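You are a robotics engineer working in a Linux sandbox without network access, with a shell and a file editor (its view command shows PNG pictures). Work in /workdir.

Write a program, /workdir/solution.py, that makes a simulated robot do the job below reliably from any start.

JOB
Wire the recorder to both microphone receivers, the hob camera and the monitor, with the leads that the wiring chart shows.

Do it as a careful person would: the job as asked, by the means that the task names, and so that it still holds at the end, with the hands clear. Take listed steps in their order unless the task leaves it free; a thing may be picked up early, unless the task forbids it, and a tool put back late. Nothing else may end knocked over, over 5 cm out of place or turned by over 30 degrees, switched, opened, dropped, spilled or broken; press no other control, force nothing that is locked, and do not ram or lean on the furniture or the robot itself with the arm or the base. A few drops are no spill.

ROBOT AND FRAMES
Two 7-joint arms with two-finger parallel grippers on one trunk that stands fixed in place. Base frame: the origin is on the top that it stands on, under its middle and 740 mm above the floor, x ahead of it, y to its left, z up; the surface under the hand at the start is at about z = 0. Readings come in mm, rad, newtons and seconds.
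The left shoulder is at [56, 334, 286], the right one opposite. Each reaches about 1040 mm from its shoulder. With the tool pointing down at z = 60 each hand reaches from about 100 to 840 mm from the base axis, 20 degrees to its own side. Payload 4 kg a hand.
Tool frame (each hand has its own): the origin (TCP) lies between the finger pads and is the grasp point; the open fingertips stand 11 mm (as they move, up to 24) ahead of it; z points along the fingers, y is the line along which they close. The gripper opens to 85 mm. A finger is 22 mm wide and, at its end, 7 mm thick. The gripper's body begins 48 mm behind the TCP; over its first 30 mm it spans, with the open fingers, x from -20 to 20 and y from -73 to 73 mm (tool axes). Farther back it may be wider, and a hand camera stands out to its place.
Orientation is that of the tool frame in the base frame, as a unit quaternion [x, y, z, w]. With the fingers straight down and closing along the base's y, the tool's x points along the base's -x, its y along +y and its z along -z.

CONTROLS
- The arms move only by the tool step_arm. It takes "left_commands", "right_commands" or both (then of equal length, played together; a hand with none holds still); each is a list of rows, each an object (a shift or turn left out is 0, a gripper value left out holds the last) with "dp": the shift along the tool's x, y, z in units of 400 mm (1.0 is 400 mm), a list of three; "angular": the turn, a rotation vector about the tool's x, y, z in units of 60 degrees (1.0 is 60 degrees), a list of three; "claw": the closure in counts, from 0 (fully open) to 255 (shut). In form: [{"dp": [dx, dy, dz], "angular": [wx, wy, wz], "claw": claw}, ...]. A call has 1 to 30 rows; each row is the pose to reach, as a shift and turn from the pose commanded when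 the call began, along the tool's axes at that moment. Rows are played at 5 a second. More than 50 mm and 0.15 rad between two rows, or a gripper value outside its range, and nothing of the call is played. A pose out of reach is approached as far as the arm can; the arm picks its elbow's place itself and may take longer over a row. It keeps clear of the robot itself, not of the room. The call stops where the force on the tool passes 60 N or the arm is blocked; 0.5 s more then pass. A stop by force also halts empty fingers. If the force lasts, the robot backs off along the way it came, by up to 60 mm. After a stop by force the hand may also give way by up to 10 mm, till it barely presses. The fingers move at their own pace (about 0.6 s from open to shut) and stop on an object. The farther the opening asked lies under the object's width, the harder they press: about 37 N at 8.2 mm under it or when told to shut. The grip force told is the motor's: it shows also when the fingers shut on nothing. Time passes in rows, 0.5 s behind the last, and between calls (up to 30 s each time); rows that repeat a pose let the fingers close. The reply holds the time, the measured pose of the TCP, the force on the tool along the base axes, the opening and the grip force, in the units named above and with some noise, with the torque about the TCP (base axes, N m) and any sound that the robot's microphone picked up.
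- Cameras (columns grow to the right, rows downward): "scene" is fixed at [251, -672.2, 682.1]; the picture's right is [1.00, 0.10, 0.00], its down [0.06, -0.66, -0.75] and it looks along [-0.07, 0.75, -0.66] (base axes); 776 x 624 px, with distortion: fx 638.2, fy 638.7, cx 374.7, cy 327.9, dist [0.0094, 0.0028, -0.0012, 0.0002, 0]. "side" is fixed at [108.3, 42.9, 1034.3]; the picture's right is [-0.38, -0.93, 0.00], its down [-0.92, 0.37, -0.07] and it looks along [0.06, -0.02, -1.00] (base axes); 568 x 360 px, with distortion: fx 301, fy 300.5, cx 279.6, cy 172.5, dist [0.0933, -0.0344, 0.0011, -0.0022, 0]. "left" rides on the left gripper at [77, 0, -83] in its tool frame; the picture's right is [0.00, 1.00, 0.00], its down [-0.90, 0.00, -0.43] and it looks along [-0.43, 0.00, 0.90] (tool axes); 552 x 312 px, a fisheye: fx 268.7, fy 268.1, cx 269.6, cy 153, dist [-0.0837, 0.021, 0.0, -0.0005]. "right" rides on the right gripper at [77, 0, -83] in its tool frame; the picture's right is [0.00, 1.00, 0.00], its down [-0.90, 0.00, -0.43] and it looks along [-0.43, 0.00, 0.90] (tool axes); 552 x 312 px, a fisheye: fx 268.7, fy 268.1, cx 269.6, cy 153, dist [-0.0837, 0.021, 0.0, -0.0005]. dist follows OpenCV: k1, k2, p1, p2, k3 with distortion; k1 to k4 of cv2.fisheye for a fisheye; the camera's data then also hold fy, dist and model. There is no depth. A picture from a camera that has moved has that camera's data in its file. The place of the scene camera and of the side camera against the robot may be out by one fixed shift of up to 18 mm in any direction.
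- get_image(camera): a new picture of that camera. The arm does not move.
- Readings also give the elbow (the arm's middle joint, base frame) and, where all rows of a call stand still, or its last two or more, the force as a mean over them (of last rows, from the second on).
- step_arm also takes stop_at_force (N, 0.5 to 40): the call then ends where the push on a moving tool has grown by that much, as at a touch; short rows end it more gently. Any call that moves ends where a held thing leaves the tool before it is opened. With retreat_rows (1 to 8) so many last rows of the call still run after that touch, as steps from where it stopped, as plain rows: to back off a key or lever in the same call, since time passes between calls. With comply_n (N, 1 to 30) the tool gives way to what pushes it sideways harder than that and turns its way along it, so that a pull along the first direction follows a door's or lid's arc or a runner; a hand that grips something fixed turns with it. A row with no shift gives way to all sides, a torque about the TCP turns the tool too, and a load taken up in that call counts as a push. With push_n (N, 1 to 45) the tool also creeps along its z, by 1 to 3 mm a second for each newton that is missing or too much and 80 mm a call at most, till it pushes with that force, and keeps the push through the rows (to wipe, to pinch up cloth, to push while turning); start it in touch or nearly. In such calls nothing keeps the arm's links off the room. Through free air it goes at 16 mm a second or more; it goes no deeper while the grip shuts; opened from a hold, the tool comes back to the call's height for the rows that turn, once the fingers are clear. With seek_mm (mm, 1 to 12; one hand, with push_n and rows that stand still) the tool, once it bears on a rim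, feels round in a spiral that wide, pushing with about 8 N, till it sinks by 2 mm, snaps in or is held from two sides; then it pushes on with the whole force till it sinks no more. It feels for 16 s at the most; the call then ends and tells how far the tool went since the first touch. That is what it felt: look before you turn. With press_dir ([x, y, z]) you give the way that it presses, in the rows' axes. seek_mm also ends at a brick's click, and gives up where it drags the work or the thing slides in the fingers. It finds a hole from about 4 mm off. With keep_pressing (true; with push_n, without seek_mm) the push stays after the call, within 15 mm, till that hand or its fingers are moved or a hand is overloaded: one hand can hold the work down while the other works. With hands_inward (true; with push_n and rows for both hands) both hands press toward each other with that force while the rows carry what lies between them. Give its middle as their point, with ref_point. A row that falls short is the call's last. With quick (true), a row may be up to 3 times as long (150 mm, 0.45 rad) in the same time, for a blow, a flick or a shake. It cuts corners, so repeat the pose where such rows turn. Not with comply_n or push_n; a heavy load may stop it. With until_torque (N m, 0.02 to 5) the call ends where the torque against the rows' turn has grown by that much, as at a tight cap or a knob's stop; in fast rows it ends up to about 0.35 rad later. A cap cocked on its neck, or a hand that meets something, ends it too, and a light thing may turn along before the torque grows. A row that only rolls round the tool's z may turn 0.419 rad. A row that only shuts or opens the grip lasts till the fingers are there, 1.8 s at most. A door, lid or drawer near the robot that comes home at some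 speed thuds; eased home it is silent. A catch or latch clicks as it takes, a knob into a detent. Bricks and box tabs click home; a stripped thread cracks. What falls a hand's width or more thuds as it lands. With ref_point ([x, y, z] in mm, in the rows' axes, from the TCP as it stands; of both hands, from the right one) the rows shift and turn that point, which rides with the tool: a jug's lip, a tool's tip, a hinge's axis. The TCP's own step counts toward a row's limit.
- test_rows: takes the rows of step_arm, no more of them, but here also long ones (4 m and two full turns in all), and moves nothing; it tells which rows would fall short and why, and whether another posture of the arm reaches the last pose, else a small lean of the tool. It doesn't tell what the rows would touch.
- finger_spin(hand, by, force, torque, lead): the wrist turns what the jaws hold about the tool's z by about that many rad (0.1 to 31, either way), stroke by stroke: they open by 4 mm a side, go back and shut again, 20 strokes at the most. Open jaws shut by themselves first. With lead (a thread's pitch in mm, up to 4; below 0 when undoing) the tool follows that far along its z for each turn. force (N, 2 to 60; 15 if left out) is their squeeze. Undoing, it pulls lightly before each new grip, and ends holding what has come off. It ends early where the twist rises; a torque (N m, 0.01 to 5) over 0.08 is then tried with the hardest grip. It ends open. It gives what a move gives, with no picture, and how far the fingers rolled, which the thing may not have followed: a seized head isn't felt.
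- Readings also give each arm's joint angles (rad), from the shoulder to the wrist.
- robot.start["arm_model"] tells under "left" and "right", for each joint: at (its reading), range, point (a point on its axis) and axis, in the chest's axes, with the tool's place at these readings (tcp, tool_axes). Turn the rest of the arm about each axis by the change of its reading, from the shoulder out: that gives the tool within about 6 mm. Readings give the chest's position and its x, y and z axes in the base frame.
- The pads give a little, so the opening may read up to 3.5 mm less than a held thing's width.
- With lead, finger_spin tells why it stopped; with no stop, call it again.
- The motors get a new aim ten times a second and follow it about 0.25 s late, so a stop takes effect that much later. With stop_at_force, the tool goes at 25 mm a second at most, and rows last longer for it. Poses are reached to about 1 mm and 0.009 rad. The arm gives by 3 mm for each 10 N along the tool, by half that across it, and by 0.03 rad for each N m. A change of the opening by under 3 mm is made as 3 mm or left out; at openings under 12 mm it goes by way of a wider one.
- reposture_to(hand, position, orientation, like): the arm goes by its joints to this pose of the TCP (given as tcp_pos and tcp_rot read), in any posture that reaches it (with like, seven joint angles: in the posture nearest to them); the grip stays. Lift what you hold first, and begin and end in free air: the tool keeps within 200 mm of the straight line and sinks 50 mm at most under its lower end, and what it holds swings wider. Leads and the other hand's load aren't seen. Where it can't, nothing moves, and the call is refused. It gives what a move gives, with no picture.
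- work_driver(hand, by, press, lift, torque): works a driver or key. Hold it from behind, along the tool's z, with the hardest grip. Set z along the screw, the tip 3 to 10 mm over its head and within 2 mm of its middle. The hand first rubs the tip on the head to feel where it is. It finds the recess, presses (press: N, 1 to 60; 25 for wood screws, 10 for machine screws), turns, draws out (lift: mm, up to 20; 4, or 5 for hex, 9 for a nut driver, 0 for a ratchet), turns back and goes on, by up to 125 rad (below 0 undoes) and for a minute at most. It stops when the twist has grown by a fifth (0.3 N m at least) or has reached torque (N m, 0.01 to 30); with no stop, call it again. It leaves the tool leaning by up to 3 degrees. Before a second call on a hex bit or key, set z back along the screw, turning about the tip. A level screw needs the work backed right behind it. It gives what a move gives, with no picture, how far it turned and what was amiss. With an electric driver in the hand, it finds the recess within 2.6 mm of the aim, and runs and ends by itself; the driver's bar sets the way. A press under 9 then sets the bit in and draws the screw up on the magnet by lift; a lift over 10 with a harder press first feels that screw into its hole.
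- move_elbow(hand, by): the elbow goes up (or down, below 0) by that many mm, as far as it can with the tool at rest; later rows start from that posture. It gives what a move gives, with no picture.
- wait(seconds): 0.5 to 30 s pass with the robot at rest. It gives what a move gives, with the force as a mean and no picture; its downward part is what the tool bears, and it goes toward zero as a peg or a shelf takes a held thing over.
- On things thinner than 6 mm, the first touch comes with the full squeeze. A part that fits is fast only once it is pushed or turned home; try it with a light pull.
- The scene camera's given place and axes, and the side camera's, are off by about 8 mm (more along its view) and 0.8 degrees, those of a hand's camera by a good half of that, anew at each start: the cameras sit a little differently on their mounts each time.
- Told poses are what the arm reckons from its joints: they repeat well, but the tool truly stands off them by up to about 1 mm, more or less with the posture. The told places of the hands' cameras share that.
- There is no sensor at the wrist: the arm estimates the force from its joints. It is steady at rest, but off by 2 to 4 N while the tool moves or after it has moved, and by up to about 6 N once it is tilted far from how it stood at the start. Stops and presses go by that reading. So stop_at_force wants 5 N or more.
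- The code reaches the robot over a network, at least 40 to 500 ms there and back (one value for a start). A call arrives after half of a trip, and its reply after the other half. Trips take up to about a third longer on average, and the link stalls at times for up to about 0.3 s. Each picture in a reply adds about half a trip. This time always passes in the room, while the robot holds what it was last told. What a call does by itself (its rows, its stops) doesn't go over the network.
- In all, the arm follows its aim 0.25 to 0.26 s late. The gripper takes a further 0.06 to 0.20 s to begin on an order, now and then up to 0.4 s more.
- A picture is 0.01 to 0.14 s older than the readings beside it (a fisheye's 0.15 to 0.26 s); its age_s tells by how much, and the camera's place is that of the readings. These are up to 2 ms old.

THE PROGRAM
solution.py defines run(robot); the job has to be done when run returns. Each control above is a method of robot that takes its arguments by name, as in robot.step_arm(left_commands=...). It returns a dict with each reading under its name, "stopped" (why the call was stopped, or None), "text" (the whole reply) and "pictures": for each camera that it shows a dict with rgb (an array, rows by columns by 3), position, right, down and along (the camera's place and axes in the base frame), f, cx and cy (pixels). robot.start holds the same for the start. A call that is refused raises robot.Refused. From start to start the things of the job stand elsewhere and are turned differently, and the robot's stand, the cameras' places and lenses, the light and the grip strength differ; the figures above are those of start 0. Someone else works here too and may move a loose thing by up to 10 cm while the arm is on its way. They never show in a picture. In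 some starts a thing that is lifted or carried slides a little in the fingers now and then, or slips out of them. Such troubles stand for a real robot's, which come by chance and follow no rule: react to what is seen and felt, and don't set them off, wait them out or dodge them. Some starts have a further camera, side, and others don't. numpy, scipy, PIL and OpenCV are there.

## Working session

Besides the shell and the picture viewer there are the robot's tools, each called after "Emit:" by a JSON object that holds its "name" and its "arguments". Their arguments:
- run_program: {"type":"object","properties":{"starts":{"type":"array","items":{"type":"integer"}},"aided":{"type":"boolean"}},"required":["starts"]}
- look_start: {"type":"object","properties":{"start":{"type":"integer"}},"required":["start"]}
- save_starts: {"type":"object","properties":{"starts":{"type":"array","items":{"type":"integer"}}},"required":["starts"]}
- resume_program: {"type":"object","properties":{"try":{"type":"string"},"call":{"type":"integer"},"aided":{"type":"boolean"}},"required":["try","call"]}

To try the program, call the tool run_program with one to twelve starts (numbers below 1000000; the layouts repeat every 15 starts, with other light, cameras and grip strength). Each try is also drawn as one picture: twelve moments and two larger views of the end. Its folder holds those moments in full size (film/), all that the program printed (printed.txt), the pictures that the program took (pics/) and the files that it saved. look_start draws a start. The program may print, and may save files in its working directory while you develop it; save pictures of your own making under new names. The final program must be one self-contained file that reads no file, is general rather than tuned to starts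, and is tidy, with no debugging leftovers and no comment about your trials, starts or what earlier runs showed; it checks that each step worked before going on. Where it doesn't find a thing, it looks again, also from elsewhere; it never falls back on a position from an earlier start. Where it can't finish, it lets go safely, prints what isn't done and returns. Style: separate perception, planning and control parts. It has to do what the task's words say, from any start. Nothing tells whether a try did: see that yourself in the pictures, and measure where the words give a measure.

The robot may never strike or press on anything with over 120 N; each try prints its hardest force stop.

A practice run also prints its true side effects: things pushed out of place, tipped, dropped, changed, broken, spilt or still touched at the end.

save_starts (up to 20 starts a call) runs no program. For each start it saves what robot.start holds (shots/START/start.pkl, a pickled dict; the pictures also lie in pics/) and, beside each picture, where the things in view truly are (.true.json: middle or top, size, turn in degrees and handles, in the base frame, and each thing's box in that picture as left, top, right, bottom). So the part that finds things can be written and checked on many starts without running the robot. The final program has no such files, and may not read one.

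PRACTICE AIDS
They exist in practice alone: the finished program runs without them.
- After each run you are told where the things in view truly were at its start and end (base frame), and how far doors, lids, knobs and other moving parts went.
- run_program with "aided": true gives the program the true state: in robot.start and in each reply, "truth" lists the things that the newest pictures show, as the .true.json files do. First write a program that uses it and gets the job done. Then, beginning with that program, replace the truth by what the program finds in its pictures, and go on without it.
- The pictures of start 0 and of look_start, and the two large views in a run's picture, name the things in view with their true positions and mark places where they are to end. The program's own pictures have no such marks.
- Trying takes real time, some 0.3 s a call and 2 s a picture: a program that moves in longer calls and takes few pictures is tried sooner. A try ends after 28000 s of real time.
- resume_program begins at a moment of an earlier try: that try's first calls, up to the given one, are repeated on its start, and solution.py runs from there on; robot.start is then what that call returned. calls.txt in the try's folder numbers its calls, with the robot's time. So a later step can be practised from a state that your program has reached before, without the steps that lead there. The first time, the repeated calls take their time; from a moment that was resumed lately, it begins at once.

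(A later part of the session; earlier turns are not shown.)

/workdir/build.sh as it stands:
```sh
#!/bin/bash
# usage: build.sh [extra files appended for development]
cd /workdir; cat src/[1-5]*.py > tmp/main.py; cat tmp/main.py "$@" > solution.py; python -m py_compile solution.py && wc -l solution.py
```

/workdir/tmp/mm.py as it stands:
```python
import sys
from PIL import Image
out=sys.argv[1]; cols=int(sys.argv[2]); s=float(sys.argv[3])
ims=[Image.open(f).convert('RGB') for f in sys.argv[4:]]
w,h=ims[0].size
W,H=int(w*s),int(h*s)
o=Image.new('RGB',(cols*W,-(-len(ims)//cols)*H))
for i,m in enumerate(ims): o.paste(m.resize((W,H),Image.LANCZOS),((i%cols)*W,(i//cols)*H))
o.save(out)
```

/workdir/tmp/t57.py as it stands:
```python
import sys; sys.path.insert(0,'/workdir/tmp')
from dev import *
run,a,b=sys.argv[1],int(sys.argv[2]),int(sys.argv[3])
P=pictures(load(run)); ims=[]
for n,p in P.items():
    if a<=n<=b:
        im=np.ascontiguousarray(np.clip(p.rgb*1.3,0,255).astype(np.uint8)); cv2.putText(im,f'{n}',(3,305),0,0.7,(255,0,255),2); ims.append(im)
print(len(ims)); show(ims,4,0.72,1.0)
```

Emit:
{"name": "run_program", "arguments": {"starts": [486,456,306,81,454,64,49,460,70,55,462,72]}}

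```text
start 486: the program ran to its end; ended at 1339 s after 576 calls; force stops 0; side effects: none; picture: runs/044_start486/film.png
truly, at the start (base frame, mm): blue lead middle [287.0, 547.0, 3.0]; blue jack plug middle [283.0, 387.0, 8.0], turned 162.0 degrees; blue jack plug middle [237.0, 402.0, 8.0], turned 162.0 degrees; red lead middle [102.0, 593.0, 3.0]; red jack plug middle [115.0, 436.0, 8.0], turned 176.0 degrees; red jack plug middle [67.0, 440.0, 8.0], turned 176.0 degrees; yellow lead middle [312.0, 138.0, 34.0]; yellow video plug middle [289.0, 271.0, 6.0], turned 21.0 degrees; yellow video plug middle [244.0, 254.0, 6.0], turned 21.0 degrees; green lead middle [172.0, 43.0, 3.0]; green video plug middle [168.0, 191.0, 6.0], turned 11.0 degrees; green video plug middle [121.0, 181.0, 6.0], turned 11.0 degrees; wiring chart middle [594.0, 253.0, 178.0], turned -101.0 degrees
truly, at the end (base frame, mm): blue lead middle [209.0, 494.0, 21.0]; blue jack plug middle [313.0, 339.0, 42.0], turned -90.0 degrees; blue jack plug middle [313.0, 645.0, 42.0], turned -90.0 degrees; red lead middle [161.0, 458.0, 21.0]; red jack plug middle [313.0, 525.0, 42.0], turned -90.0 degrees; red jack plug middle [313.0, 387.0, 42.0], turned -90.0 degrees; yellow lead middle [226.0, 121.0, 37.0]; yellow video plug middle [302.0, -10.0, 42.0], turned -91.0 degrees; yellow video plug middle [302.0, 291.0, 42.0], turned 90.0 degrees; green lead middle [160.0, 177.0, 23.0]; green video plug middle [302.0, 115.0, 42.0], turned -90.0 degrees; green video plug middle [302.0, 243.0, 42.0], turned -90.0 degrees
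[165] The blue lead: something lies in the place that was to be free.
[576] All four leads are plugged in at both ends.

start 456: the program ran to its end; ended at 1211 s after 552 calls; force stops 0; side effects: none; picture: runs/044_start456/film.png
truly, at the start (base frame, mm): blue lead middle [287.0, 547.0, 3.0]; blue jack plug middle [283.0, 387.0, 8.0], turned 162.0 degrees; blue jack plug middle [237.0, 402.0, 8.0], turned 162.0 degrees; red lead middle [102.0, 593.0, 3.0]; red jack plug middle [115.0, 436.0, 8.0], turned 176.0 degrees; red jack plug middle [67.0, 440.0, 8.0], turned 176.0 degrees; yellow lead middle [312.0, 138.0, 34.0]; yellow video plug middle [289.0, 271.0, 6.0], turned 21.0 degrees; yellow video plug middle [244.0, 254.0, 6.0], turned 21.0 degrees; green lead middle [172.0, 43.0, 3.0]; green video plug middle [168.0, 191.0, 6.0], turned 11.0 degrees; green video plug middle [121.0, 181.0, 6.0], turned 11.0 degrees; wiring chart middle [594.0, 253.0, 178.0], turned -101.0 degrees
truly, at the end (base frame, mm): blue lead middle [226.0, 471.0, 52.0]; blue jack plug middle [313.0, 645.0, 42.0], turned -89.0 degrees; blue jack plug middle [313.0, 339.0, 42.0], turned -90.0 degrees; red lead middle [178.0, 454.0, 19.0]; red jack plug middle [313.0, 387.0, 42.0], turned -90.0 degrees; red jack plug middle [313.0, 525.0, 42.0], turned -90.0 degrees; yellow lead middle [235.0, 97.0, 26.0]; yellow video plug middle [302.0, -10.0, 42.0], turned -90.0 degrees; yellow video plug middle [302.0, 291.0, 42.0], turned 91.0 degrees; green lead middle [161.0, 176.0, 22.0]; green video plug middle [302.0, 115.0, 42.0], turned -90.0 degrees; green video plug middle [302.0, 243.0, 42.0], turned -90.0 degrees
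[138] The blue lead: something lies in the place that was to be free.
[171] The blue lead: something lies in the place that was to be free.
[552] All four leads are plugged in at both ends.

start 306: the program ran to its end; ended at 1319 s after 576 calls; force stops 0; side effects: none; picture: runs/044_start306/film.png
truly, at the start (base frame, mm): blue lead middle [287.0, 547.0, 3.0]; blue jack plug middle [284.0, 387.0, 8.0], turned 162.0 degrees; blue jack plug middle [238.0, 402.0, 8.0], turned 162.0 degrees; red lead middle [102.0, 593.0, 3.0]; red jack plug middle [115.0, 436.0, 8.0], turned 176.0 degrees; red jack plug middle [67.0, 440.0, 8.0], turned 176.0 degrees; yellow lead middle [312.0, 137.0, 34.0]; yellow video plug middle [289.0, 271.0, 6.0], turned 21.0 degrees; yellow video plug middle [244.0, 254.0, 6.0], turned 21.0 degrees; green lead middle [172.0, 43.0, 3.0]; green video plug middle [168.0, 191.0, 6.0], turned 11.0 degrees; green video plug middle [121.0, 181.0, 6.0], turned 11.0 degrees; wiring chart middle [594.0, 253.0, 178.0], turned -101.0 degrees
truly, at the end (base frame, mm): blue lead middle [208.0, 491.0, 23.0]; blue jack plug middle [313.0, 645.0, 42.0], turned 90.0 degrees; blue jack plug middle [313.0, 339.0, 42.0], turned 90.0 degrees; red lead middle [162.0, 458.0, 21.0]; red jack plug middle [313.0, 525.0, 42.0], turned -90.0 degrees; red jack plug middle [313.0, 387.0, 42.0], turned -89.0 degrees; yellow lead middle [235.0, 98.0, 26.0]; yellow video plug middle [302.0, -10.0, 43.0], turned -90.0 degrees; yellow video plug middle [302.0, 291.0, 42.0], turned 91.0 degrees; green lead middle [161.0, 176.0, 21.0]; green video plug middle [302.0, 115.0, 42.0], turned -90.0 degrees; green video plug middle [302.0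, 243.0, 42.0], turned -90.0 degrees
[138] The blue lead: something lies in the place that was to be free.
[576] All four leads are plugged in at both ends.

start 81: the program ran to its end; ended at 1237 s after 543 calls; force stops 0; side effects: none; picture: runs/044_start81/film.png
truly, at the start (base frame, mm): blue lead middle [287.0, 547.0, 3.0]; blue jack plug middle [283.0, 387.0, 8.0], turned 162.0 degrees; blue jack plug middle [237.0, 402.0, 8.0], turned 162.0 degrees; red lead middle [102.0, 593.0, 3.0]; red jack plug middle [115.0, 436.0, 8.0], turned 176.0 degrees; red jack plug middle [67.0, 440.0, 8.0], turned 176.0 degrees; yellow lead middle [312.0, 138.0, 34.0]; yellow video plug middle [289.0, 271.0, 6.0], turned 21.0 degrees; yellow video plug middle [244.0, 254.0, 6.0], turned 21.0 degrees; green lead middle [172.0, 43.0, 3.0]; green video plug middle [168.0, 191.0, 6.0], turned 11.0 degrees; green video plug middle [121.0, 181.0, 6.0], turned 11.0 degrees; wiring chart middle [594.0, 253.0, 178.0], turned -101.0 degrees
truly, at the end (base frame, mm): blue lead middle [191.0, 515.0, 17.0]; blue jack plug middle [313.0, 645.0, 42.0], turned -90.0 degrees; blue jack plug middle [313.0, 339.0, 42.0], turned -90.0 degrees; red lead middle [179.0, 444.0, 20.0]; red jack plug middle [313.0, 387.0, 42.0], turned -90.0 degrees; red jack plug middle [313.0, 525.0, 42.0], turned -90.0 degrees; yellow lead middle [235.0, 98.0, 26.0]; yellow video plug middle [302.0, -10.0, 43.0], turned -90.0 degrees; yellow video plug middle [302.0, 291.0, 42.0], turned 91.0 degrees; green lead middle [161.0, 176.0, 21.0]; green video plug middle [302.0, 115.0, 42.0], turned -90.0 degrees; green video plug middle [302.0, 243.0, 42.0], turned -90.0 degrees
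[543] All four leads are plugged in at both ends.

start 454: the program ran to its end; ended at 903 s after 446 calls; force stops 0; side effects: none; picture: runs/044_start454/film.png
truly, at the start (base frame, mm): blue lead middle [280.0, 272.0, 3.0]; blue jack plug middle [250.0, 114.0, 8.0], turned 145.0 degrees; blue jack plug middle [211.0, 142.0, 8.0], turned 145.0 degrees; red lead middle [76.0, 141.0, 3.0]; red jack plug middle [131.0, -7.0, 8.0], turned -168.0 degrees; red jack plug middle [85.0, -16.0, 8.0], turned -168.0 degrees; yellow lead middle [296.0, -121.0, 34.0]; yellow video plug middle [264.0, 17.0, 6.0], turned 35.0 degrees; yellow video plug middle [224.0, -10.0, 6.0], turned 35.0 degrees; green lead middle [192.0, -297.0, 3.0]; green video plug middle [172.0, -151.0, 6.0], turned 17.0 degrees; green video plug middle [126.0, -166.0, 6.0], turned 17.0 degrees; wiring chart middle [619.0, 113.0, 178.0], turned -91.0 degrees
truly, at the end (base frame, mm): blue lead middle [182.0, 188.0, 18.0]; blue jack plug middle [313.0, 345.0, 42.0], turned -89.0 degrees; blue jack plug middle [313.0, 39.0, 42.0], turned -91.0 degrees; red lead middle [162.0, 158.0, 19.0]; red jack plug middle [313.0, 225.0, 42.0], turned -90.0 degrees; red jack plug middle [313.0, 87.0, 42.0], turned -90.0 degrees; yellow lead middle [238.0, -196.0, 26.0]; yellow video plug middle [302.0, -9.0, 42.0], turned -89.0 degrees; yellow video plug middle [302.0, -310.0, 43.0], turned -91.0 degrees; green lead middle [161.0, -125.0, 19.0]; green video plug middle [302.0, -185.0, 41.0], turned -90.0 degrees; green video plug middle [302.0, -57.0, 42.0], turned -90.0 degrees; press handle middle [380.0, 710.0, 12.0], turned -90.0 degrees
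[446] All four leads are plugged in at both ends.

start 64: the program ran to its end; ended at 1038 s after 432 calls; force stops 0; side effects: none; picture: runs/044_start64/film.png
truly, at the start (base frame, mm): blue lead middle [280.0, 272.0, 3.0]; blue jack plug middle [250.0, 114.0, 8.0], turned 145.0 degrees; blue jack plug middle [211.0, 142.0, 8.0], turned 145.0 degrees; red lead middle [76.0, 141.0, 3.0]; red jack plug middle [131.0, -7.0, 8.0], turned -168.0 degrees; red jack plug middle [85.0, -16.0, 8.0], turned -168.0 degrees; yellow lead middle [296.0, -121.0, 34.0]; yellow video plug middle [264.0, 17.0, 6.0], turned 35.0 degrees; yellow video plug middle [224.0, -10.0, 6.0], turned 35.0 degrees; green lead middle [192.0, -297.0, 3.0]; green video plug middle [172.0, -151.0, 6.0], turned 17.0 degrees; green video plug middle [126.0, -166.0, 6.0], turned 17.0 degrees; wiring chart middle [619.0, 113.0, 178.0], turned -91.0 degrees
truly, at the end (base frame, mm): blue lead middle [182.0, 188.0, 18.0]; blue jack plug middle [313.0, 345.0, 42.0], turned -89.0 degrees; blue jack plug middle [313.0, 39.0, 42.0], turned -91.0 degrees; red lead middle [162.0, 158.0, 19.0]; red jack plug middle [313.0, 225.0, 42.0], turned -90.0 degrees; red jack plug middle [313.0, 87.0, 42.0], turned -90.0 degrees; yellow lead middle [248.0, -200.0, 24.0]; yellow video plug middle [302.0, -10.0, 42.0], turned -89.0 degrees; yellow video plug middle [303.0, -310.0, 42.0], turned -90.0 degrees; green lead middle [161.0, -125.0, 21.0]; green video plug middle [302.0, -185.0, 42.0], turned -90.0 degrees; green video plug middle [302.0, -57.0, 42.0], turned -90.0 degrees; press handle middle [380.0, 710.0, 12.0], turned -90.0 degrees; press spindle middle [380.0, 870.0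, 56.0], turned -90.0 degrees
[432] All four leads are plugged in at both ends.

start 49: the program ran to its end; ended at 853 s after 442 calls; force stops 0; side effects: none; picture: runs/044_start49/film.png
truly, at the start (base frame, mm): blue lead middle [280.0, 272.0, 3.0]; blue jack plug middle [250.0, 114.0, 8.0], turned 145.0 degrees; blue jack plug middle [211.0, 142.0, 8.0], turned 145.0 degrees; red lead middle [76.0, 141.0, 3.0]; red jack plug middle [131.0, -7.0, 8.0], turned -168.0 degrees; red jack plug middle [85.0, -16.0, 8.0], turned -168.0 degrees; yellow lead middle [296.0, -121.0, 34.0]; yellow video plug middle [264.0, 17.0, 6.0], turned 35.0 degrees; yellow video plug middle [224.0, -10.0, 6.0], turned 35.0 degrees; green lead middle [192.0, -297.0, 3.0]; green video plug middle [172.0, -151.0, 6.0], turned 17.0 degrees; green video plug middle [126.0, -166.0, 6.0], turned 17.0 degrees; wiring chart middle [619.0, 113.0, 178.0], turned -91.0 degrees
truly, at the end (base frame, mm): blue lead middle [182.0, 189.0, 18.0]; blue jack plug middle [313.0, 345.0, 42.0], turned -89.0 degrees; blue jack plug middle [313.0, 39.0, 42.0], turned -91.0 degrees; red lead middle [162.0, 158.0, 20.0]; red jack plug middle [313.0, 225.0, 42.0], turned -90.0 degrees; red jack plug middle [313.0, 87.0, 42.0], turned -90.0 degrees; yellow lead middle [239.0, -197.0, 25.0]; yellow video plug middle [302.0, -9.0, 42.0], turned -89.0 degrees; yellow video plug middle [303.0, -310.0, 42.0], turned -90.0 degrees; green lead middle [161.0, -124.0, 21.0]; green video plug middle [303.0, -185.0, 42.0], turned -90.0 degrees; green video plug middle [302.0, -57.0, 42.0], turned -90.0 degrees; press handle middle [380.0, 710.0, 12.0], turned -90.0 degrees; press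 spindle middle [380.0, 870.0, 56.0], turned -90.0 degrees
[442] All four leads are plugged in at both ends.

start 460: the program ran to its end; ended at 930 s after 462 calls; force stops 0; side effects: none; picture: runs/044_start460/film.png
truly, at the start (base frame, mm): blue lead middle [327.0, 207.0, 36.0]; blue jack plug middle [275.0, 73.0, 8.0], turned 152.0 degrees; blue jack plug middle [231.0, 96.0, 7.0], turned 152.0 degrees; red lead middle [212.0, 319.0, 3.0]; red jack plug middle [158.0, 172.0, 8.0], turned 151.0 degrees; red jack plug middle [116.0, 195.0, 8.0], turned 151.0 degrees; yellow lead middle [214.0, -206.0, 3.0]; yellow video plug middle [281.0, -84.0, 6.0], turned -12.0 degrees; yellow video plug middle [241.0, -54.0, 6.0], turned -14.0 degrees; green lead middle [161.0, -238.0, 5.0]; green video plug middle [129.0, -93.0, 6.0], turned 20.0 degrees; green video plug middle [90.0, -111.0, 6.0], turned 16.0 degrees; wiring chart middle [604.0, 39.0, 178.0], turned -85.0 degrees
truly, at the end (base frame, mm): blue lead middle [182.0, 184.0, 23.0]; blue jack plug middle [313.0, 39.0, 42.0], turned 90.0 degrees; blue jack plug middle [313.0, 345.0, 42.0], turned 90.0 degrees; red lead middle [163.0, 168.0, 17.0]; red jack plug middle [313.0, 225.0, 42.0], turned -90.0 degrees; red jack plug middle [313.0, 87.0, 42.0], turned -90.0 degrees; yellow lead middle [182.0, -165.0, 18.0]; yellow video plug middle [303.0, -310.0, 42.0], turned -90.0 degrees; yellow video plug middle [302.0, -9.0, 42.0], turned -90.0 degrees; green lead middle [241.0, -185.0, 18.0]; green video plug middle [302.0, -185.0, 43.0], turned -90.0 degrees; green video plug middle [302.0, -58.0, 42.0], turned -87.0 degrees; press handle middle [380.0, 710.0, 12.0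], turned -90.0 degrees; press spindle middle [380.0, 870.0, 56.0], turned -90.0 degrees
[367] The green lead: the fingers met something 6 mm too early.
[462] All four leads are plugged in at both ends.

start 70: the program ran to its end; ended at 972 s after 483 calls; force stops 0; side effects: none; picture: runs/044_start70/film.png
truly, at the start (base frame, mm): blue lead middle [327.0, 207.0, 36.0]; blue jack plug middle [275.0, 73.0, 8.0], turned 152.0 degrees; blue jack plug middle [231.0, 96.0, 7.0], turned 152.0 degrees; red lead middle [212.0, 319.0, 3.0]; red jack plug middle [158.0, 172.0, 8.0], turned 151.0 degrees; red jack plug middle [116.0, 195.0, 8.0], turned 151.0 degrees; yellow lead middle [214.0, -206.0, 3.0]; yellow video plug middle [281.0, -84.0, 6.0], turned -12.0 degrees; yellow video plug middle [241.0, -54.0, 6.0], turned -14.0 degrees; green lead middle [161.0, -238.0, 5.0]; green video plug middle [129.0, -93.0, 6.0], turned 20.0 degrees; green video plug middle [90.0, -111.0, 6.0], turned 16.0 degrees; wiring chart middle [604.0, 39.0, 178.0], turned -85.0 degrees
truly, at the end (base frame, mm): blue lead middle [190.0, 189.0, 31.0]; blue jack plug middle [313.0, 39.0, 42.0], turned 90.0 degrees; blue jack plug middle [313.0, 345.0, 42.0], turned 90.0 degrees; red lead middle [163.0, 168.0, 19.0]; red jack plug middle [313.0, 225.0, 42.0], turned -90.0 degrees; red jack plug middle [313.0, 87.0, 42.0], turned -90.0 degrees; yellow lead middle [181.0, -164.0, 18.0]; yellow video plug middle [302.0, -310.0, 42.0], turned -91.0 degrees; yellow video plug middle [302.0, -9.0, 42.0], turned -90.0 degrees; green lead middle [205.0, -174.0, 23.0]; green video plug middle [302.0, -58.0, 43.0], turned -88.0 degrees; green video plug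 middle [302.0, -185.0, 43.0], turned -90.0 degrees; press handle middle [380.0, 710.0, 12.0], turned -90.0 degrees; press spindle middle [380.0, 870.0, 56.0], turned -90.0 degrees
[483] All four leads are plugged in at both ends.

start 55: the program ran to its end; ended at 1259 s after 595 calls; force stops 0; side effects: none; picture: runs/044_start55/film.png
truly, at the start (base frame, mm): blue lead middle [327.0, 207.0, 36.0]; blue jack plug middle [275.0, 72.0, 8.0], turned 152.0 degrees; blue jack plug middle [232.0, 96.0, 7.0], turned 152.0 degrees; red lead middle [212.0, 319.0, 3.0]; red jack plug middle [158.0, 172.0, 8.0], turned 151.0 degrees; red jack plug middle [116.0, 195.0, 8.0], turned 151.0 degrees; yellow lead middle [214.0, -206.0, 3.0]; yellow video plug middle [281.0, -84.0, 6.0], turned -12.0 degrees; yellow video plug middle [241.0, -54.0, 6.0], turned -14.0 degrees; green lead middle [161.0, -238.0, 5.0]; green video plug middle [129.0, -93.0, 6.0], turned 20.0 degrees; green video plug middle [90.0, -111.0, 6.0], turned 16.0 degrees; wiring chart middle [604.0, 38.0, 178.0], turned -85.0 degrees
truly, at the end (base frame, mm): blue lead middle [190.0, 194.0, 37.0]; blue jack plug middle [313.0, 39.0, 42.0], turned 89.0 degrees; blue jack plug middle [313.0, 345.0, 42.0], turned 90.0 degrees; red lead middle [163.0, 166.0, 18.0]; red jack plug middle [313.0, 225.0, 42.0], turned -90.0 degrees; red jack plug middle [313.0, 87.0, 42.0], turned -90.0 degrees; yellow lead middle [180.0, -164.0, 20.0]; yellow video plug middle [302.0, -310.0, 42.0], turned -91.0 degrees; yellow video plug middle [302.0, -9.0, 41.0], turned -90.0 degrees; green lead middle [162.0, -130.0, 17.0]; green video plug middle [302.0, -184.0, 42.0], turned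 -92.0 degrees; green video plug middle [302.0, -57.0, 42.0], turned -90.0 degrees; press handle middle [380.0, 710.0, 12.0], turned -90.0 degrees
[126] The blue lead: the plug did not go home.
[204] The blue lead: the plug did not go home.
[449] The green lead: the fingers met something 5 mm too early.
[595] All four leads are plugged in at both ends.

start 462: the program ran to its end; ended at 1106 s after 538 calls; force stops 0; side effects: none; picture: runs/044_start462/film.png
truly, at the start (base frame, mm): blue lead middle [280.0, 240.0, 3.0]; blue jack plug middle [258.0, 81.0, 8.0], turned 152.0 degrees; blue jack plug middle [215.0, 103.0, 8.0], turned 152.0 degrees; red lead middle [141.0, 96.0, 3.0]; red jack plug middle [256.0, -12.0, 8.0], turned -142.0 degrees; red jack plug middle [218.0, -42.0, 8.0], turned -142.0 degrees; yellow lead middle [292.0, -256.0, 3.0]; yellow video plug middle [298.0, -106.0, 6.0], turned 20.0 degrees; yellow video plug middle [253.0, -122.0, 6.0], turned 20.0 degrees; green lead middle [148.0, -242.0, 3.0]; green video plug middle [142.0, -95.0, 6.0], turned 12.0 degrees; green video plug middle [95.0, -105.0, 6.0], turned 12.0 degrees; wiring chart middle [604.0, 53.0, 178.0], turned -95.0 degrees
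truly, at the end (base frame, mm): blue lead middle [182.0, 189.0, 19.0]; blue jack plug middle [313.0, 345.0, 42.0], turned -90.0 degrees; blue jack plug middle [313.0, 39.0, 42.0], turned -90.0 degrees; red lead middle [162.0, 158.0, 19.0]; red jack plug middle [313.0, 225.0, 42.0], turned -90.0 degrees; red jack plug middle [313.0, 87.0, 42.0], turned -90.0 degrees; yellow lead middle [181.0, -150.0, 22.0]; yellow video plug middle [302.0, -308.0, 42.0], turned -94.0 degrees; yellow video plug middle [302.0, -10.0, 42.0], turned -88.0 degrees; green lead middle [162.0, -132.0, 16.0]; green video plug middle [303.0, -185.0, 42.0], turned -90.0 degrees; green video plug middle [302.0, -57.0, 41.0], turned -90.0 degrees; press handle middle [380.0, 710.0, 12.0], turned -90.0 degrees; press spindle middle [380.0, 870.0, 56.0], turned -90.0 degrees
[538] All four leads are plugged in at both ends.

start 72: the program ran to its end; ended at 976 s after 483 calls; force stops 0; side effects: none; picture: runs/044_start72/film.png
truly, at the start (base frame, mm): blue lead middle [280.0, 240.0, 3.0]; blue jack plug middle [258.0, 81.0, 8.0], turned 152.0 degrees; blue jack plug middle [215.0, 103.0, 8.0], turned 152.0 degrees; red lead middle [141.0, 96.0, 3.0]; red jack plug middle [256.0, -12.0, 8.0], turned -142.0 degrees; red jack plug middle [218.0, -42.0, 8.0], turned -142.0 degrees; yellow lead middle [292.0, -257.0, 3.0]; yellow video plug middle [298.0, -106.0, 6.0], turned 20.0 degrees; yellow video plug middle [252.0, -122.0, 6.0], turned 20.0 degrees; green lead middle [148.0, -242.0, 3.0]; green video plug middle [142.0, -95.0, 6.0], turned 12.0 degrees; green video plug middle [95.0, -105.0, 6.0], turned 12.0 degrees; wiring chart middle [604.0, 53.0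, 178.0], turned -95.0 degrees
truly, at the end (base frame, mm): blue lead middle [182.0, 189.0, 18.0]; blue jack plug middle [313.0, 345.0, 42.0], turned -90.0 degrees; blue jack plug middle [313.0, 39.0, 42.0], turned -90.0 degrees; red lead middle [162.0, 158.0, 19.0]; red jack plug middle [313.0, 225.0, 42.0], turned -90.0 degrees; red jack plug middle [313.0, 87.0, 42.0], turned -90.0 degrees; yellow lead middle [213.0, -167.0, 30.0]; yellow video plug middle [302.0, -310.0, 42.0], turned -91.0 degrees; yellow video plug middle [302.0, -9.0, 42.0], turned -89.0 degrees; green lead middle [198.0, -173.0, 24.0]; green video plug middle [302.0, -185.0, 42.0], turned -90.0 degrees; green video plug middle [302.0, -57.0, 42.0], turned -89.0 degrees; press handle middle [380.0, 710.0, 12.0], turned -90.0 degrees; press spindle middle [380.0, 870.0, 56.0], turned -90.0 degrees
[483] All four leads are plugged in at both ends.
```

```bash
cd /workdir && for s in 454 55 462 72; do echo == $s; cut -c1-190 runs/044_start$s/debug.txt | sed 's/ spot\[[^]]*\]//; s/ open[0-9]*//' ; done; python tmp/mm.py tmp/v2.png 2 1.0 runs/044_start462/film/11* runs/044_start486/film/11*
```

```text
== 454
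[69] plan 5.4 l yellow body plug[263.  18.] h124 hand139 tilt0 -> CAM h-0 draped {'yellow'} minx 129.0
[106] plan 1.7 r blue body plug[255. 122.] h-124 hand-124 tilt0 -> HOST h-0 draped {'yellow'} minx 253.0
[139] plan 2.5 r blue body plug[214. 282.] h-64 hand-79 tilt0 -> MIC 2 h-0 draped {'yellow'} minx 213.0
[170] plan 6.8 r red body plug[130.   1.] h-78 hand-108 tilt30 -> [161.  51.] h-98 draped {'yellow'} minx 131.0
[197] plan 0.8 r red body plug[164.  40.] h-91 hand-91 tilt10 -> CHEF h-0 draped {'yellow'} minx 164.0
[229] plan 7.6 r red cable plug[82. -3.] h-82 hand-83 tilt0 -> [123. 165.] h-83 draped {'yellow'} minx 73.0
[256] plan 0.8 r red body plug[141.  29.] h-82 hand-82 tilt20 -> MIC 1 h-0 draped {'yellow'} minx 139.0
[287] plan 7.1 r yellow body plug[224. -16.] h106 hand-74 tilt10 -> [180.  37.] h-94 draped {'yellow'} minx 180.0
[319] plan 1.4 l yellow body plug[182.  29.] h101 hand101 tilt5 -> CAMERA h-0 draped {'yellow'} minx 183.0
[362] plan 0.6 l green body plug[ 171. -150.] h107 hand107 tilt10 -> MONITOR h-0 draped {'yellow'} minx 173.0
[409] plan 1.3 l green body plug[ 124. -160.] h96 hand96 tilt0 -> MON h-0 draped {'yellow'} minx 125.0
[446] All four leads are plugged in at both ends.
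== 55
[72] plan 7.6 l blue body plug[281.  84.] h-118 hand-148 tilt-20 -> [261.  23.] h-18 draped {'blue'} minx 261.0
[99] plan 4.7 l blue body plug[260.  16.] h-66 hand-51 tilt5 -> MIC 2 h-0 draped {'blue'} minx 131.0
[126] The blue lead: the plug did not go home.
[138] plan 4.0 l blue body plug[171.  25.] h-64 hand-64 tilt5 -> MIC 2 h-0 draped {'blue'} minx 121.0
[175] plan 2.5 r blue body plug[247.  66.] h-68 hand-68 tilt10 -> HOST h-0 draped {'blue'} minx 240.0
[204] The blue lead: the plug did not go home.
[215] plan 1.2 r blue body plug[247. 194.] h-27 hand-27 tilt5 -> HOST h-0 draped {'blue'} minx 242.0
[256] plan 1.8 r red body plug[163. 179.] h-118 hand-118 tilt5 -> CHEF h-0 draped {'blue'} minx 166.0
[291] plan 8.9 l red pin plug[141. 206.] h-110 hand-95 tilt-30 -> [187. 151.] h-110 draped {'blue'} minx 129.0
[322] plan 1.3 r red body plug[197. 181.] h-90 hand-90 tilt5 -> MIC 1 h-0 draped {'blue'} minx 197.0
[361] plan 4.0 l yellow body plug[282. -83.] h78 hand63 tilt5 -> CAMERA h-0 draped {'blue'} minx 274.0
[392] plan 0.4 l yellow body plug[237. -77.] h70 hand70 tilt10 -> CAM h-0 draped {'blue'} minx 235.0
[439] plan 6.3 l green body plug[ 98. -16.] h115 hand115 tilt30 -> MON h-0 draped {'blue'} minx 102.0
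[449] The green lead: the fingers met something 5 mm too early.
[471] plan 8.4 r green cable plug[100. -17.] h115 hand113 tilt0 -> [199.  -7.] h113 draped {'blue'} minx 128.0
[516] plan 0.9 l green body plug[173.  57.] h111 hand111 tilt10 -> MONITOR h-0 draped {'blue'} minx 176.0
[558] plan 1.0 l green body plug[ 78. -42.] h116 hand116 tilt15 -> MON h-0 draped {'blue'} minx 82.0
[595] All four leads are plugged in at both ends.
== 462
[72] plan 4.1 r blue body plug[262.  89.] h-118 hand-118 tilt0 -> HOST h0 draped set() minx 216.0
[106] plan 2.5 r blue body plug[216. 284.] h-61 hand-76 tilt0 -> MIC 2 h0 draped set() minx 214.0
[136] plan 4.1 r red body plug[251.  -6.] h-52 hand-52 tilt5 -> CHEF h0 draped set() minx 251.0
[166] plan 0.5 r red body plug[212. -34.] h-51 hand-51 tilt10 -> MIC 1 h0 draped set() minx 207.0
[203] plan 8.8 l yellow ENDS plug[ 298. -106.] h110 hand12 tilt6 -> [ 203. -179.] h-8 draped set() minx 203.0
[229] plan 7.0 l yellow body plug[ 220. -180.] h112 hand142 tilt5 -> CAMERA h0 draped set() minx 221.0
[274] plan 7.4 l yellow ENDS plug[ 258. -273.] h58 hand-40 tilt0 -> [ 207. -224.] h-20 draped set() minx 207.0
[312] plan 1.2 l yellow body plug[ 221. -233.] h74 hand74 tilt5 -> CAM h0 draped set() minx 219.0
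[361] plan 6.3 l green cable plug[142. -95.] h102 hand102 tilt0 -> [ 222. -151.] h102 draped set() minx 150.0
[405] plan 0.4 l green body plug[ 217. -110.] h95 hand95 tilt10 -> MONITOR h0 draped set() minx 218.0
[453] plan 9.5 l green cable plug[  94. -105.] h102 hand88 tilt-22 -> [ 164. -252.] h88 draped set() minx 111.0
[488] plan 2.0 l green body plug[ 141. -153.] h99 hand99 tilt5 -> MON h0 draped set() minx 141.0
[538] All four leads are plugged in at both ends.
== 72
[68] plan 3.8 r blue body plug[262.  88.] h-117 hand-117 tilt0 -> HOST h0 draped set() minx 253.0
[99] plan 2.4 r blue body plug[215. 259.] h-52 hand-67 tilt0 -> MIC 2 h0 draped set() minx 212.0
[129] plan 4.0 r red body plug[251.  -6.] h-52 hand-52 tilt5 -> CHEF h0 draped set() minx 251.0
[159] plan 0.5 r red body plug[212. -34.] h-51 hand-51 tilt10 -> MIC 1 h0 draped set() minx 207.0
[196] plan 8.8 l yellow ENDS plug[ 298. -105.] h110 hand12 tilt6 -> [ 202. -179.] h-8 draped set() minx 202.0
[222] plan 7.0 l yellow body plug[ 223. -178.] h112 hand142 tilt5 -> CAMERA h0 draped set() minx 223.0
[266] plan 1.8 l yellow body plug[ 300. -310.] h0 hand0 tilt5 -> CAMERA h0 draped set() minx 275.0
[328] plan 7.3 l yellow ENDS plug[ 259. -276.] h54 hand-44 tilt6 -> [ 229. -201.] h-44 draped set() minx 229.0
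[363] plan 0.9 l yellow body plug[ 242. -216.] h57 hand57 tilt5 -> CAM h0 draped set() minx 239.0
[410] plan 5.3 l green body plug[  93. -104.] h101 hand116 tilt10 -> MON h0 draped set() minx 94.0
[441] plan 0.8 l green body plug[179.  10.] h102 hand102 tilt10 -> MONITOR h0 draped set() minx 181.0
[483] All four leads are plugged in at both ends.
```

View /workdir/tmp/v2.png

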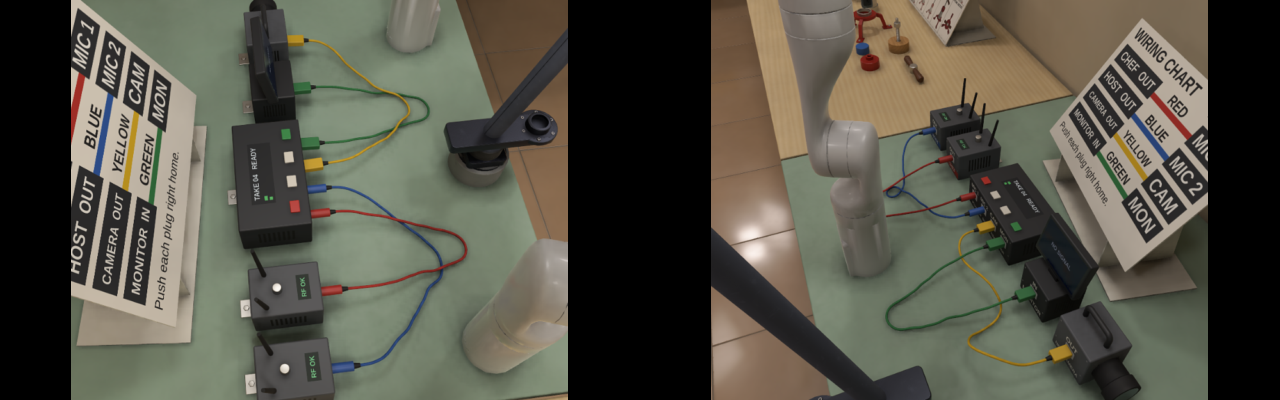

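```bash
cd /workdir && sed -n '/^99 /,/^127 /p;/^175 /,/^205 /p' runs/044_start55/trace.txt | cut -c1-200; python tmp/t57.py 044_start55 88 215
```

```text
99 get_im l        
# plan 4.7 l blue body plug[260.  16.] h-66 spot[259.  19.] hand-51 tilt5 open35 -> MIC 2 h-0 draped {'blue'} minx 131.0
100 step_a l 183.6 cpu1.3  [254.4, 24.5, 120.7] [0.4, -1.1, -0.3] 34.8  
101 test_r l       {'every row is in reach': ''} every row is in reach
102 step_a l 185.6   [256.6, 20.9, 41.2] [-0.1, -1.7, 0.7] 34.8  
103 step_a l 187.7  {'stop_at_force': 6} [257.2, 21.1, 23.6] [1.8, -2.3, 1.9] 34.8 {'stopped in row 6 (left hand)': 'the force on the tool changed by as much as was asked; the commanded pose now lies 
104 step_a l 188.7   [257.7, 20.2, 24.5] [1.2, -1.7, 0.4] 34.8  
105 step_a l 190.2   [257.8, 20.2, 24.9] [0.7, -2.5, 0.8] 14.9  
106 step_a l 205.2  {'stop_at_force': 11} [252.9, 40.0, 60.1] [0.9, -0.1, -0.3] 14.9  
107 wait r 206.3   [59.4, -658.9, 400.0] [-0.6, 1.8, -1.5] 45.1  
108 get_im l        
109 step_a l 208.7  {'stop_at_force': 7} [271.1, 40.4, 59.8] [-1.4, -1.6, -0.1] 14.9 {'stopped in row 7 (left hand)': 'the force on the tool changed by as much as was asked; the commanded pose now lie
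110 step_a l 214.6  {'push_n': 30, 'seek_mm': 5} [278.5, 39.9, 64.6] [0.4, -2.3, 1.1] 14.9 {'the left tool went since the first touch': '[7.1, -0.6, 4.1]', 'stopped in row 10 (left hand)': 'it sank an
111 step_a l 217.2  {'stop_at_force': 30} [278.7, 39.9, 64.7] [0.3, -3.1, -2.6] 14.9 {'stopped in row 9 (left hand)': 'the force on the tool changed by as much as was asked; the commanded pose now lie
112 step_a l 219.2   [252.3, 39.0, 59.4] [2.2, -1.5, 0.5] 14.9  
113 step_a l 221.6  {'stop_at_force': 7} [278.6, 39.1, 60.3] [1.0, -1.1, 1.1] 14.9 {'stopped in row 9 (left hand)': 'the force on the tool changed by as much as was asked; the commanded pose now lies 
114 step_a l 224.3  {'stop_at_force': 30} [280.5, 39.3, 59.2] [0.3, -2.8, -3.2] 14.9 {'stopped in row 11 (left hand)': 'the force on the tool changed by as much as was asked; the commanded pose now li
115 step_a l 226.2   [252.5, 39.1, 60.9] [1.7, -1.1, 0.9] 14.9  
116 step_a l 228.7  {'stop_at_force': 7} [279.4, 39.6, 60.3] [0.0, -1.9, -0.8] 14.9 {'stopped in row 9 (left hand)': 'the force on the tool changed by as much as was asked; the commanded pose now lies
117 step_a l 231.3  {'stop_at_force': 30} [279.7, 39.8, 60.6] [-0.2, -3.0, -1.1] 14.9 {'stopped in row 10 (left hand)': 'the force on the tool changed by as much as was asked; the commanded pose now l
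118 step_a l 233.3   [252.7, 39.5, 61.2] [2.7, -0.5, -0.6] 14.9  
119 step_a l 243.1  {'stop_at_force': 11} [165.1, 25.9, 84.4] [0.6, -1.6, 0.1] 14.9  
120 step_a l 246.8  {'stop_at_force': 7} [165.0, 25.1, 25.0] [0.5, -0.2, -0.5] 14.9  
121 step_a l 248.0   [165.0, 25.0, 25.0] [0.5, -0.3, -0.4] 26.4  
122 step_a l 249.0   [165.0, 25.1, 53.2] [0.4, -2.5, 0.2] 26.4  
123 step_a l 253.3  {'stop_at_force': 11} [164.5, 25.1, 125.3] [0.9, -2.0, -1.3] 26.4  
124 step_a l 254.9   [164.5, 25.0, 125.1] [0.8, -2.0, -1.4] 84.7  
125 step_a l 256.4   [164.5, 25.0, 125.1] [0.7, -2.0, -1.4] 44.9  
126 step_a l 259.8  {'stop_at_force': 11} [164.7, 24.8, 179.5] [1.8, -1.4, 0.3] 44.9  
# The blue lead: the plug did not go home.
127 repost l 262.5   [159.1, -58.1, 302.2] [1.4, -1.5, -0.5] 44.9  
175 get_im r        
# plan 2.5 r blue body plug[247.  66.] h-68 spot[244.  74.] hand-68 tilt10 open28 -> HOST h-0 draped {'blue'} minx 240.0
176 step_a r 356.8 cpu0.7  [240.8, 79.7, 121.0] [0.0, 0.7, 0.7] 27.1  
177 test_r r       {'every row is in reach': ''} every row is in reach
178 step_a r 358.8   [242.4, 77.2, 41.8] [-1.8, 1.6, 1.2] 27.1  
179 step_a r 360.8  {'stop_at_force': 6} [242.3, 77.1, 25.5] [-1.2, 1.3, 1.3] 27.1 {'stopped in row 6 (right hand)': 'the force on the tool changed by as much as was asked; the commanded pose now lies
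180 step_a r 361.9   [242.2, 77.3, 26.4] [-1.0, 2.5, -0.4] 27.1  
181 step_a r 363.1   [242.1, 77.3, 26.2] [-1.2, 2.5, 1.1] 14.9  
182 step_a r 378.1  {'stop_at_force': 11} [245.4, 336.7, 60.4] [-0.4, 1.0, -0.2] 14.9  
183 wait r 379.2   [245.5, 336.8, 60.8] [-0.4, 1.0, -0.2] 14.9  
184 get_im r        
185 step_a r 381.4  {'stop_at_force': 7} [260.1, 336.6, 59.8] [-2.1, -0.1, 0.1] 14.9 {'stopped in row 7 (right hand)': 'the force on the tool changed by as much as was asked; the commanded pose now li
186 step_a r 398.7  {'push_n': 30, 'seek_mm': 5} [261.1, 334.7, 66.0] [-7.2, 3.7, 1.6] 14.9 {'the right tool went since the first touch': '[1.1, -2.3, 5.8]'} 
187 step_a r 400.3   [254.7, 333.6, 58.3] [0.0, 0.0, -1.5] 14.9  
188 step_a r 401.6   [246.7, 336.2, 59.2] [1.1, 1.5, 0.3] 14.9  
189 step_a r 403.5  {'stop_at_force': 7} [261.1, 337.4, 58.5] [-2.7, 1.0, 0.9] 14.9 {'stopped in row 7 (right hand)': 'the force on the tool changed by as much as was asked; the commanded pose now lie
190 step_a r 420.8  {'push_n': 30, 'seek_mm': 5} [261.9, 334.6, 64.3] [-6.7, 3.4, -0.2] 14.9 {'the right tool went since the first touch': '[0.8, -2.5, 5.2]'} 
191 step_a r 422.4   [253.8, 334.8, 59.0] [-0.3, 1.3, -0.4] 14.9  
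192 step_a r 423.7   [246.5, 335.8, 59.5] [1.5, 0.7, -1.9] 14.9  
193 step_a r 425.6  {'stop_at_force': 7} [261.8, 336.5, 58.8] [-2.0, 1.8, -1.6] 14.9 {'stopped in row 7 (right hand)': 'the force on the tool changed by as much as was asked; the commanded pose now li
194 step_a r 442.9  {'push_n': 30, 'seek_mm': 5} [262.3, 333.8, 63.8] [-7.2, 5.0, -1.8] 14.9 {'the right tool went since the first touch': '[0.4, -2.6, 5.0]'} 
195 step_a r 447.3  {'stop_at_force': 30} [267.9, 337.6, 55.3] [-1.6, -1.6, -0.3] 14.9 {'stopped in row 19 (right hand)': 'the force on the tool changed by as much as was asked; the commanded pose now
196 step_a r 449.9   [247.7, 340.9, 60.3] [-1.3, 1.4, 1.2] 14.9  
197 step_a r 458.6  {'stop_at_force': 11} [224.6, 191.7, 86.2] [0.5, 1.0, 0.3] 14.9  
198 step_a r 462.8  {'stop_at_force': 7} [225.0, 192.1, 28.4] [1.4, 2.1, 3.3] 14.9 {'stopped in row 16 (right hand)': 'the force on the tool changed by as much as was asked; the commanded pose now lie
199 step_a r 464.0   [224.6, 191.6, 28.9] [0.7, 4.3, 3.4] 26.9  
200 step_a r 465.0   [220.9, 185.6, 55.3] [-0.2, 2.3, 0.2] 26.4  
201 step_a r 469.3  {'stop_at_force': 11} [220.5, 187.5, 124.9] [0.0, 0.3, -0.8] 26.4  
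202 step_a r 470.9   [220.4, 186.8, 124.9] [0.0, 2.1, -0.9] 85.2  
203 step_a r 472.4   [220.4, 186.8, 124.9] [0.0, 2.2, -0.9] 45.1  
204 step_a r 475.8  {'stop_at_force': 11} [220.7, 187.1, 180.4] [-0.2, 2.2, 0.2] 45.1  
# The blue lead: the plug did not go home.
205 repost r 478.0   [199.2, 176.5, 237.2] [0.0, -0.7, 1.2] 45.1  
16
```

View /workdir/tmp/v.png

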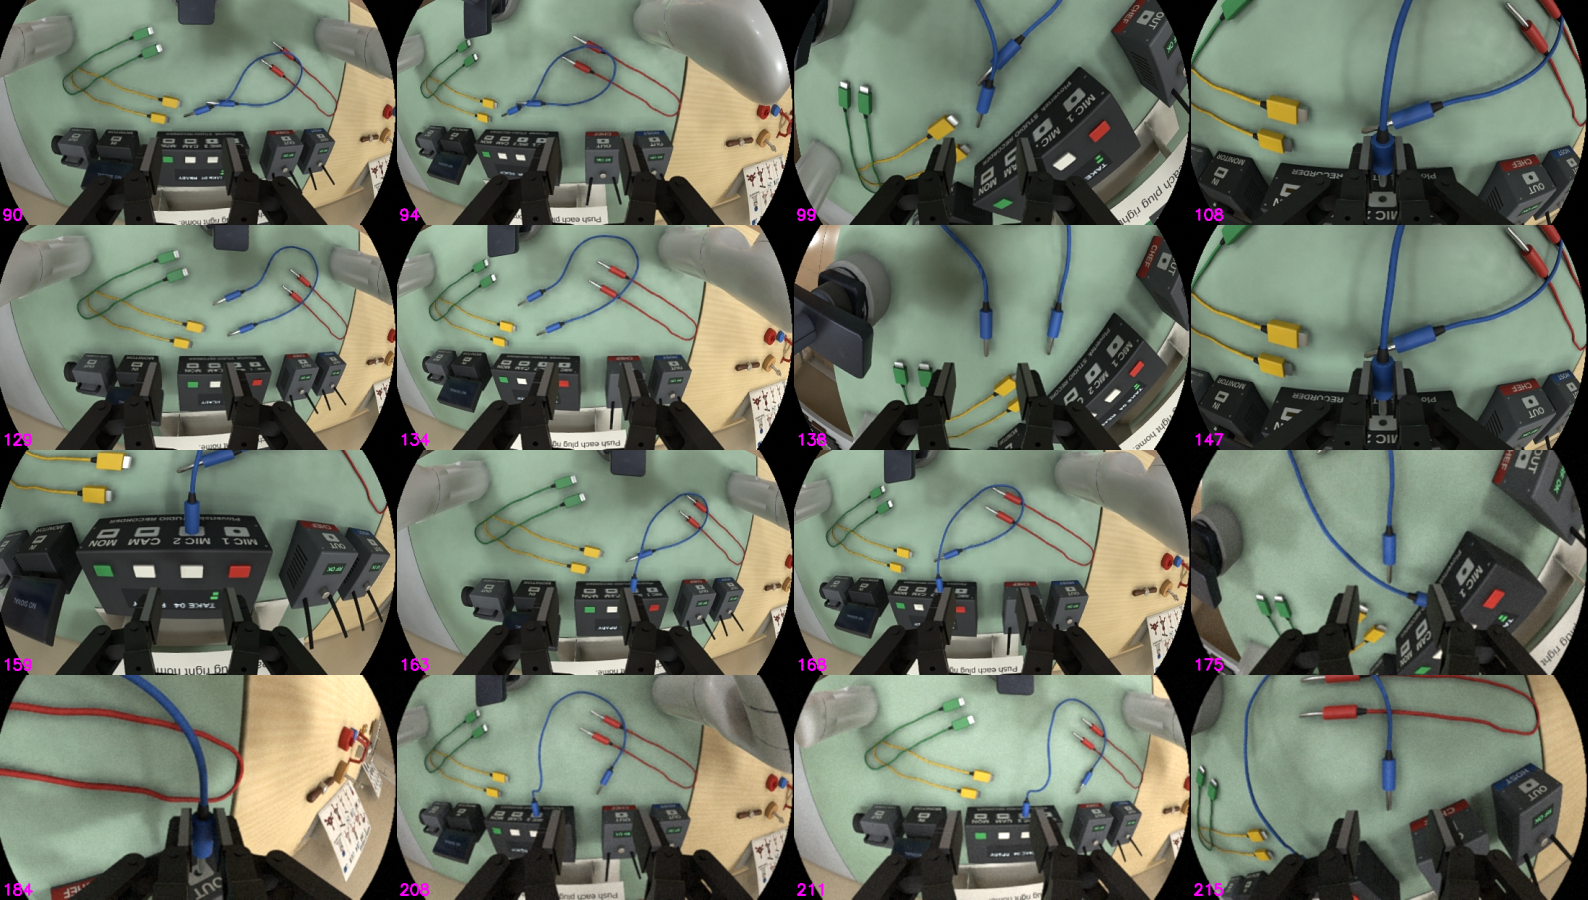

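```bash
cd /workdir && ./build.sh && cp solution.py tmp/final_v10.py && rm -rf src_v10 && cp -r src src_v10 && md5sum solution.py && awk 'length>120' solution.py | wc -l && python -m pyflakes solution.py 2>&1 | head; grep -n -i "open(\|pickle\|truth\|debug\|import " solution.py
```

```text
2352 solution.py
38e0aec5b1a2a6b4048b99171a7eb166  solution.py
0
python3.13: No module named pyflakes
6:import itertools
7:import re
8:from dataclasses import dataclass, replace
10:import cv2
11:import numpy as np
12:from scipy import ndimage, optimize
13:from scipy.sparse import csgraph
14:from scipy.spatial import KDTree
15:from scipy.spatial.transform import Rotation
604:        self.open_cells = self.is_open(self.plane(0))
609:    def is_open(self, points):
813:        return points[self.ground.is_open(points)]
```

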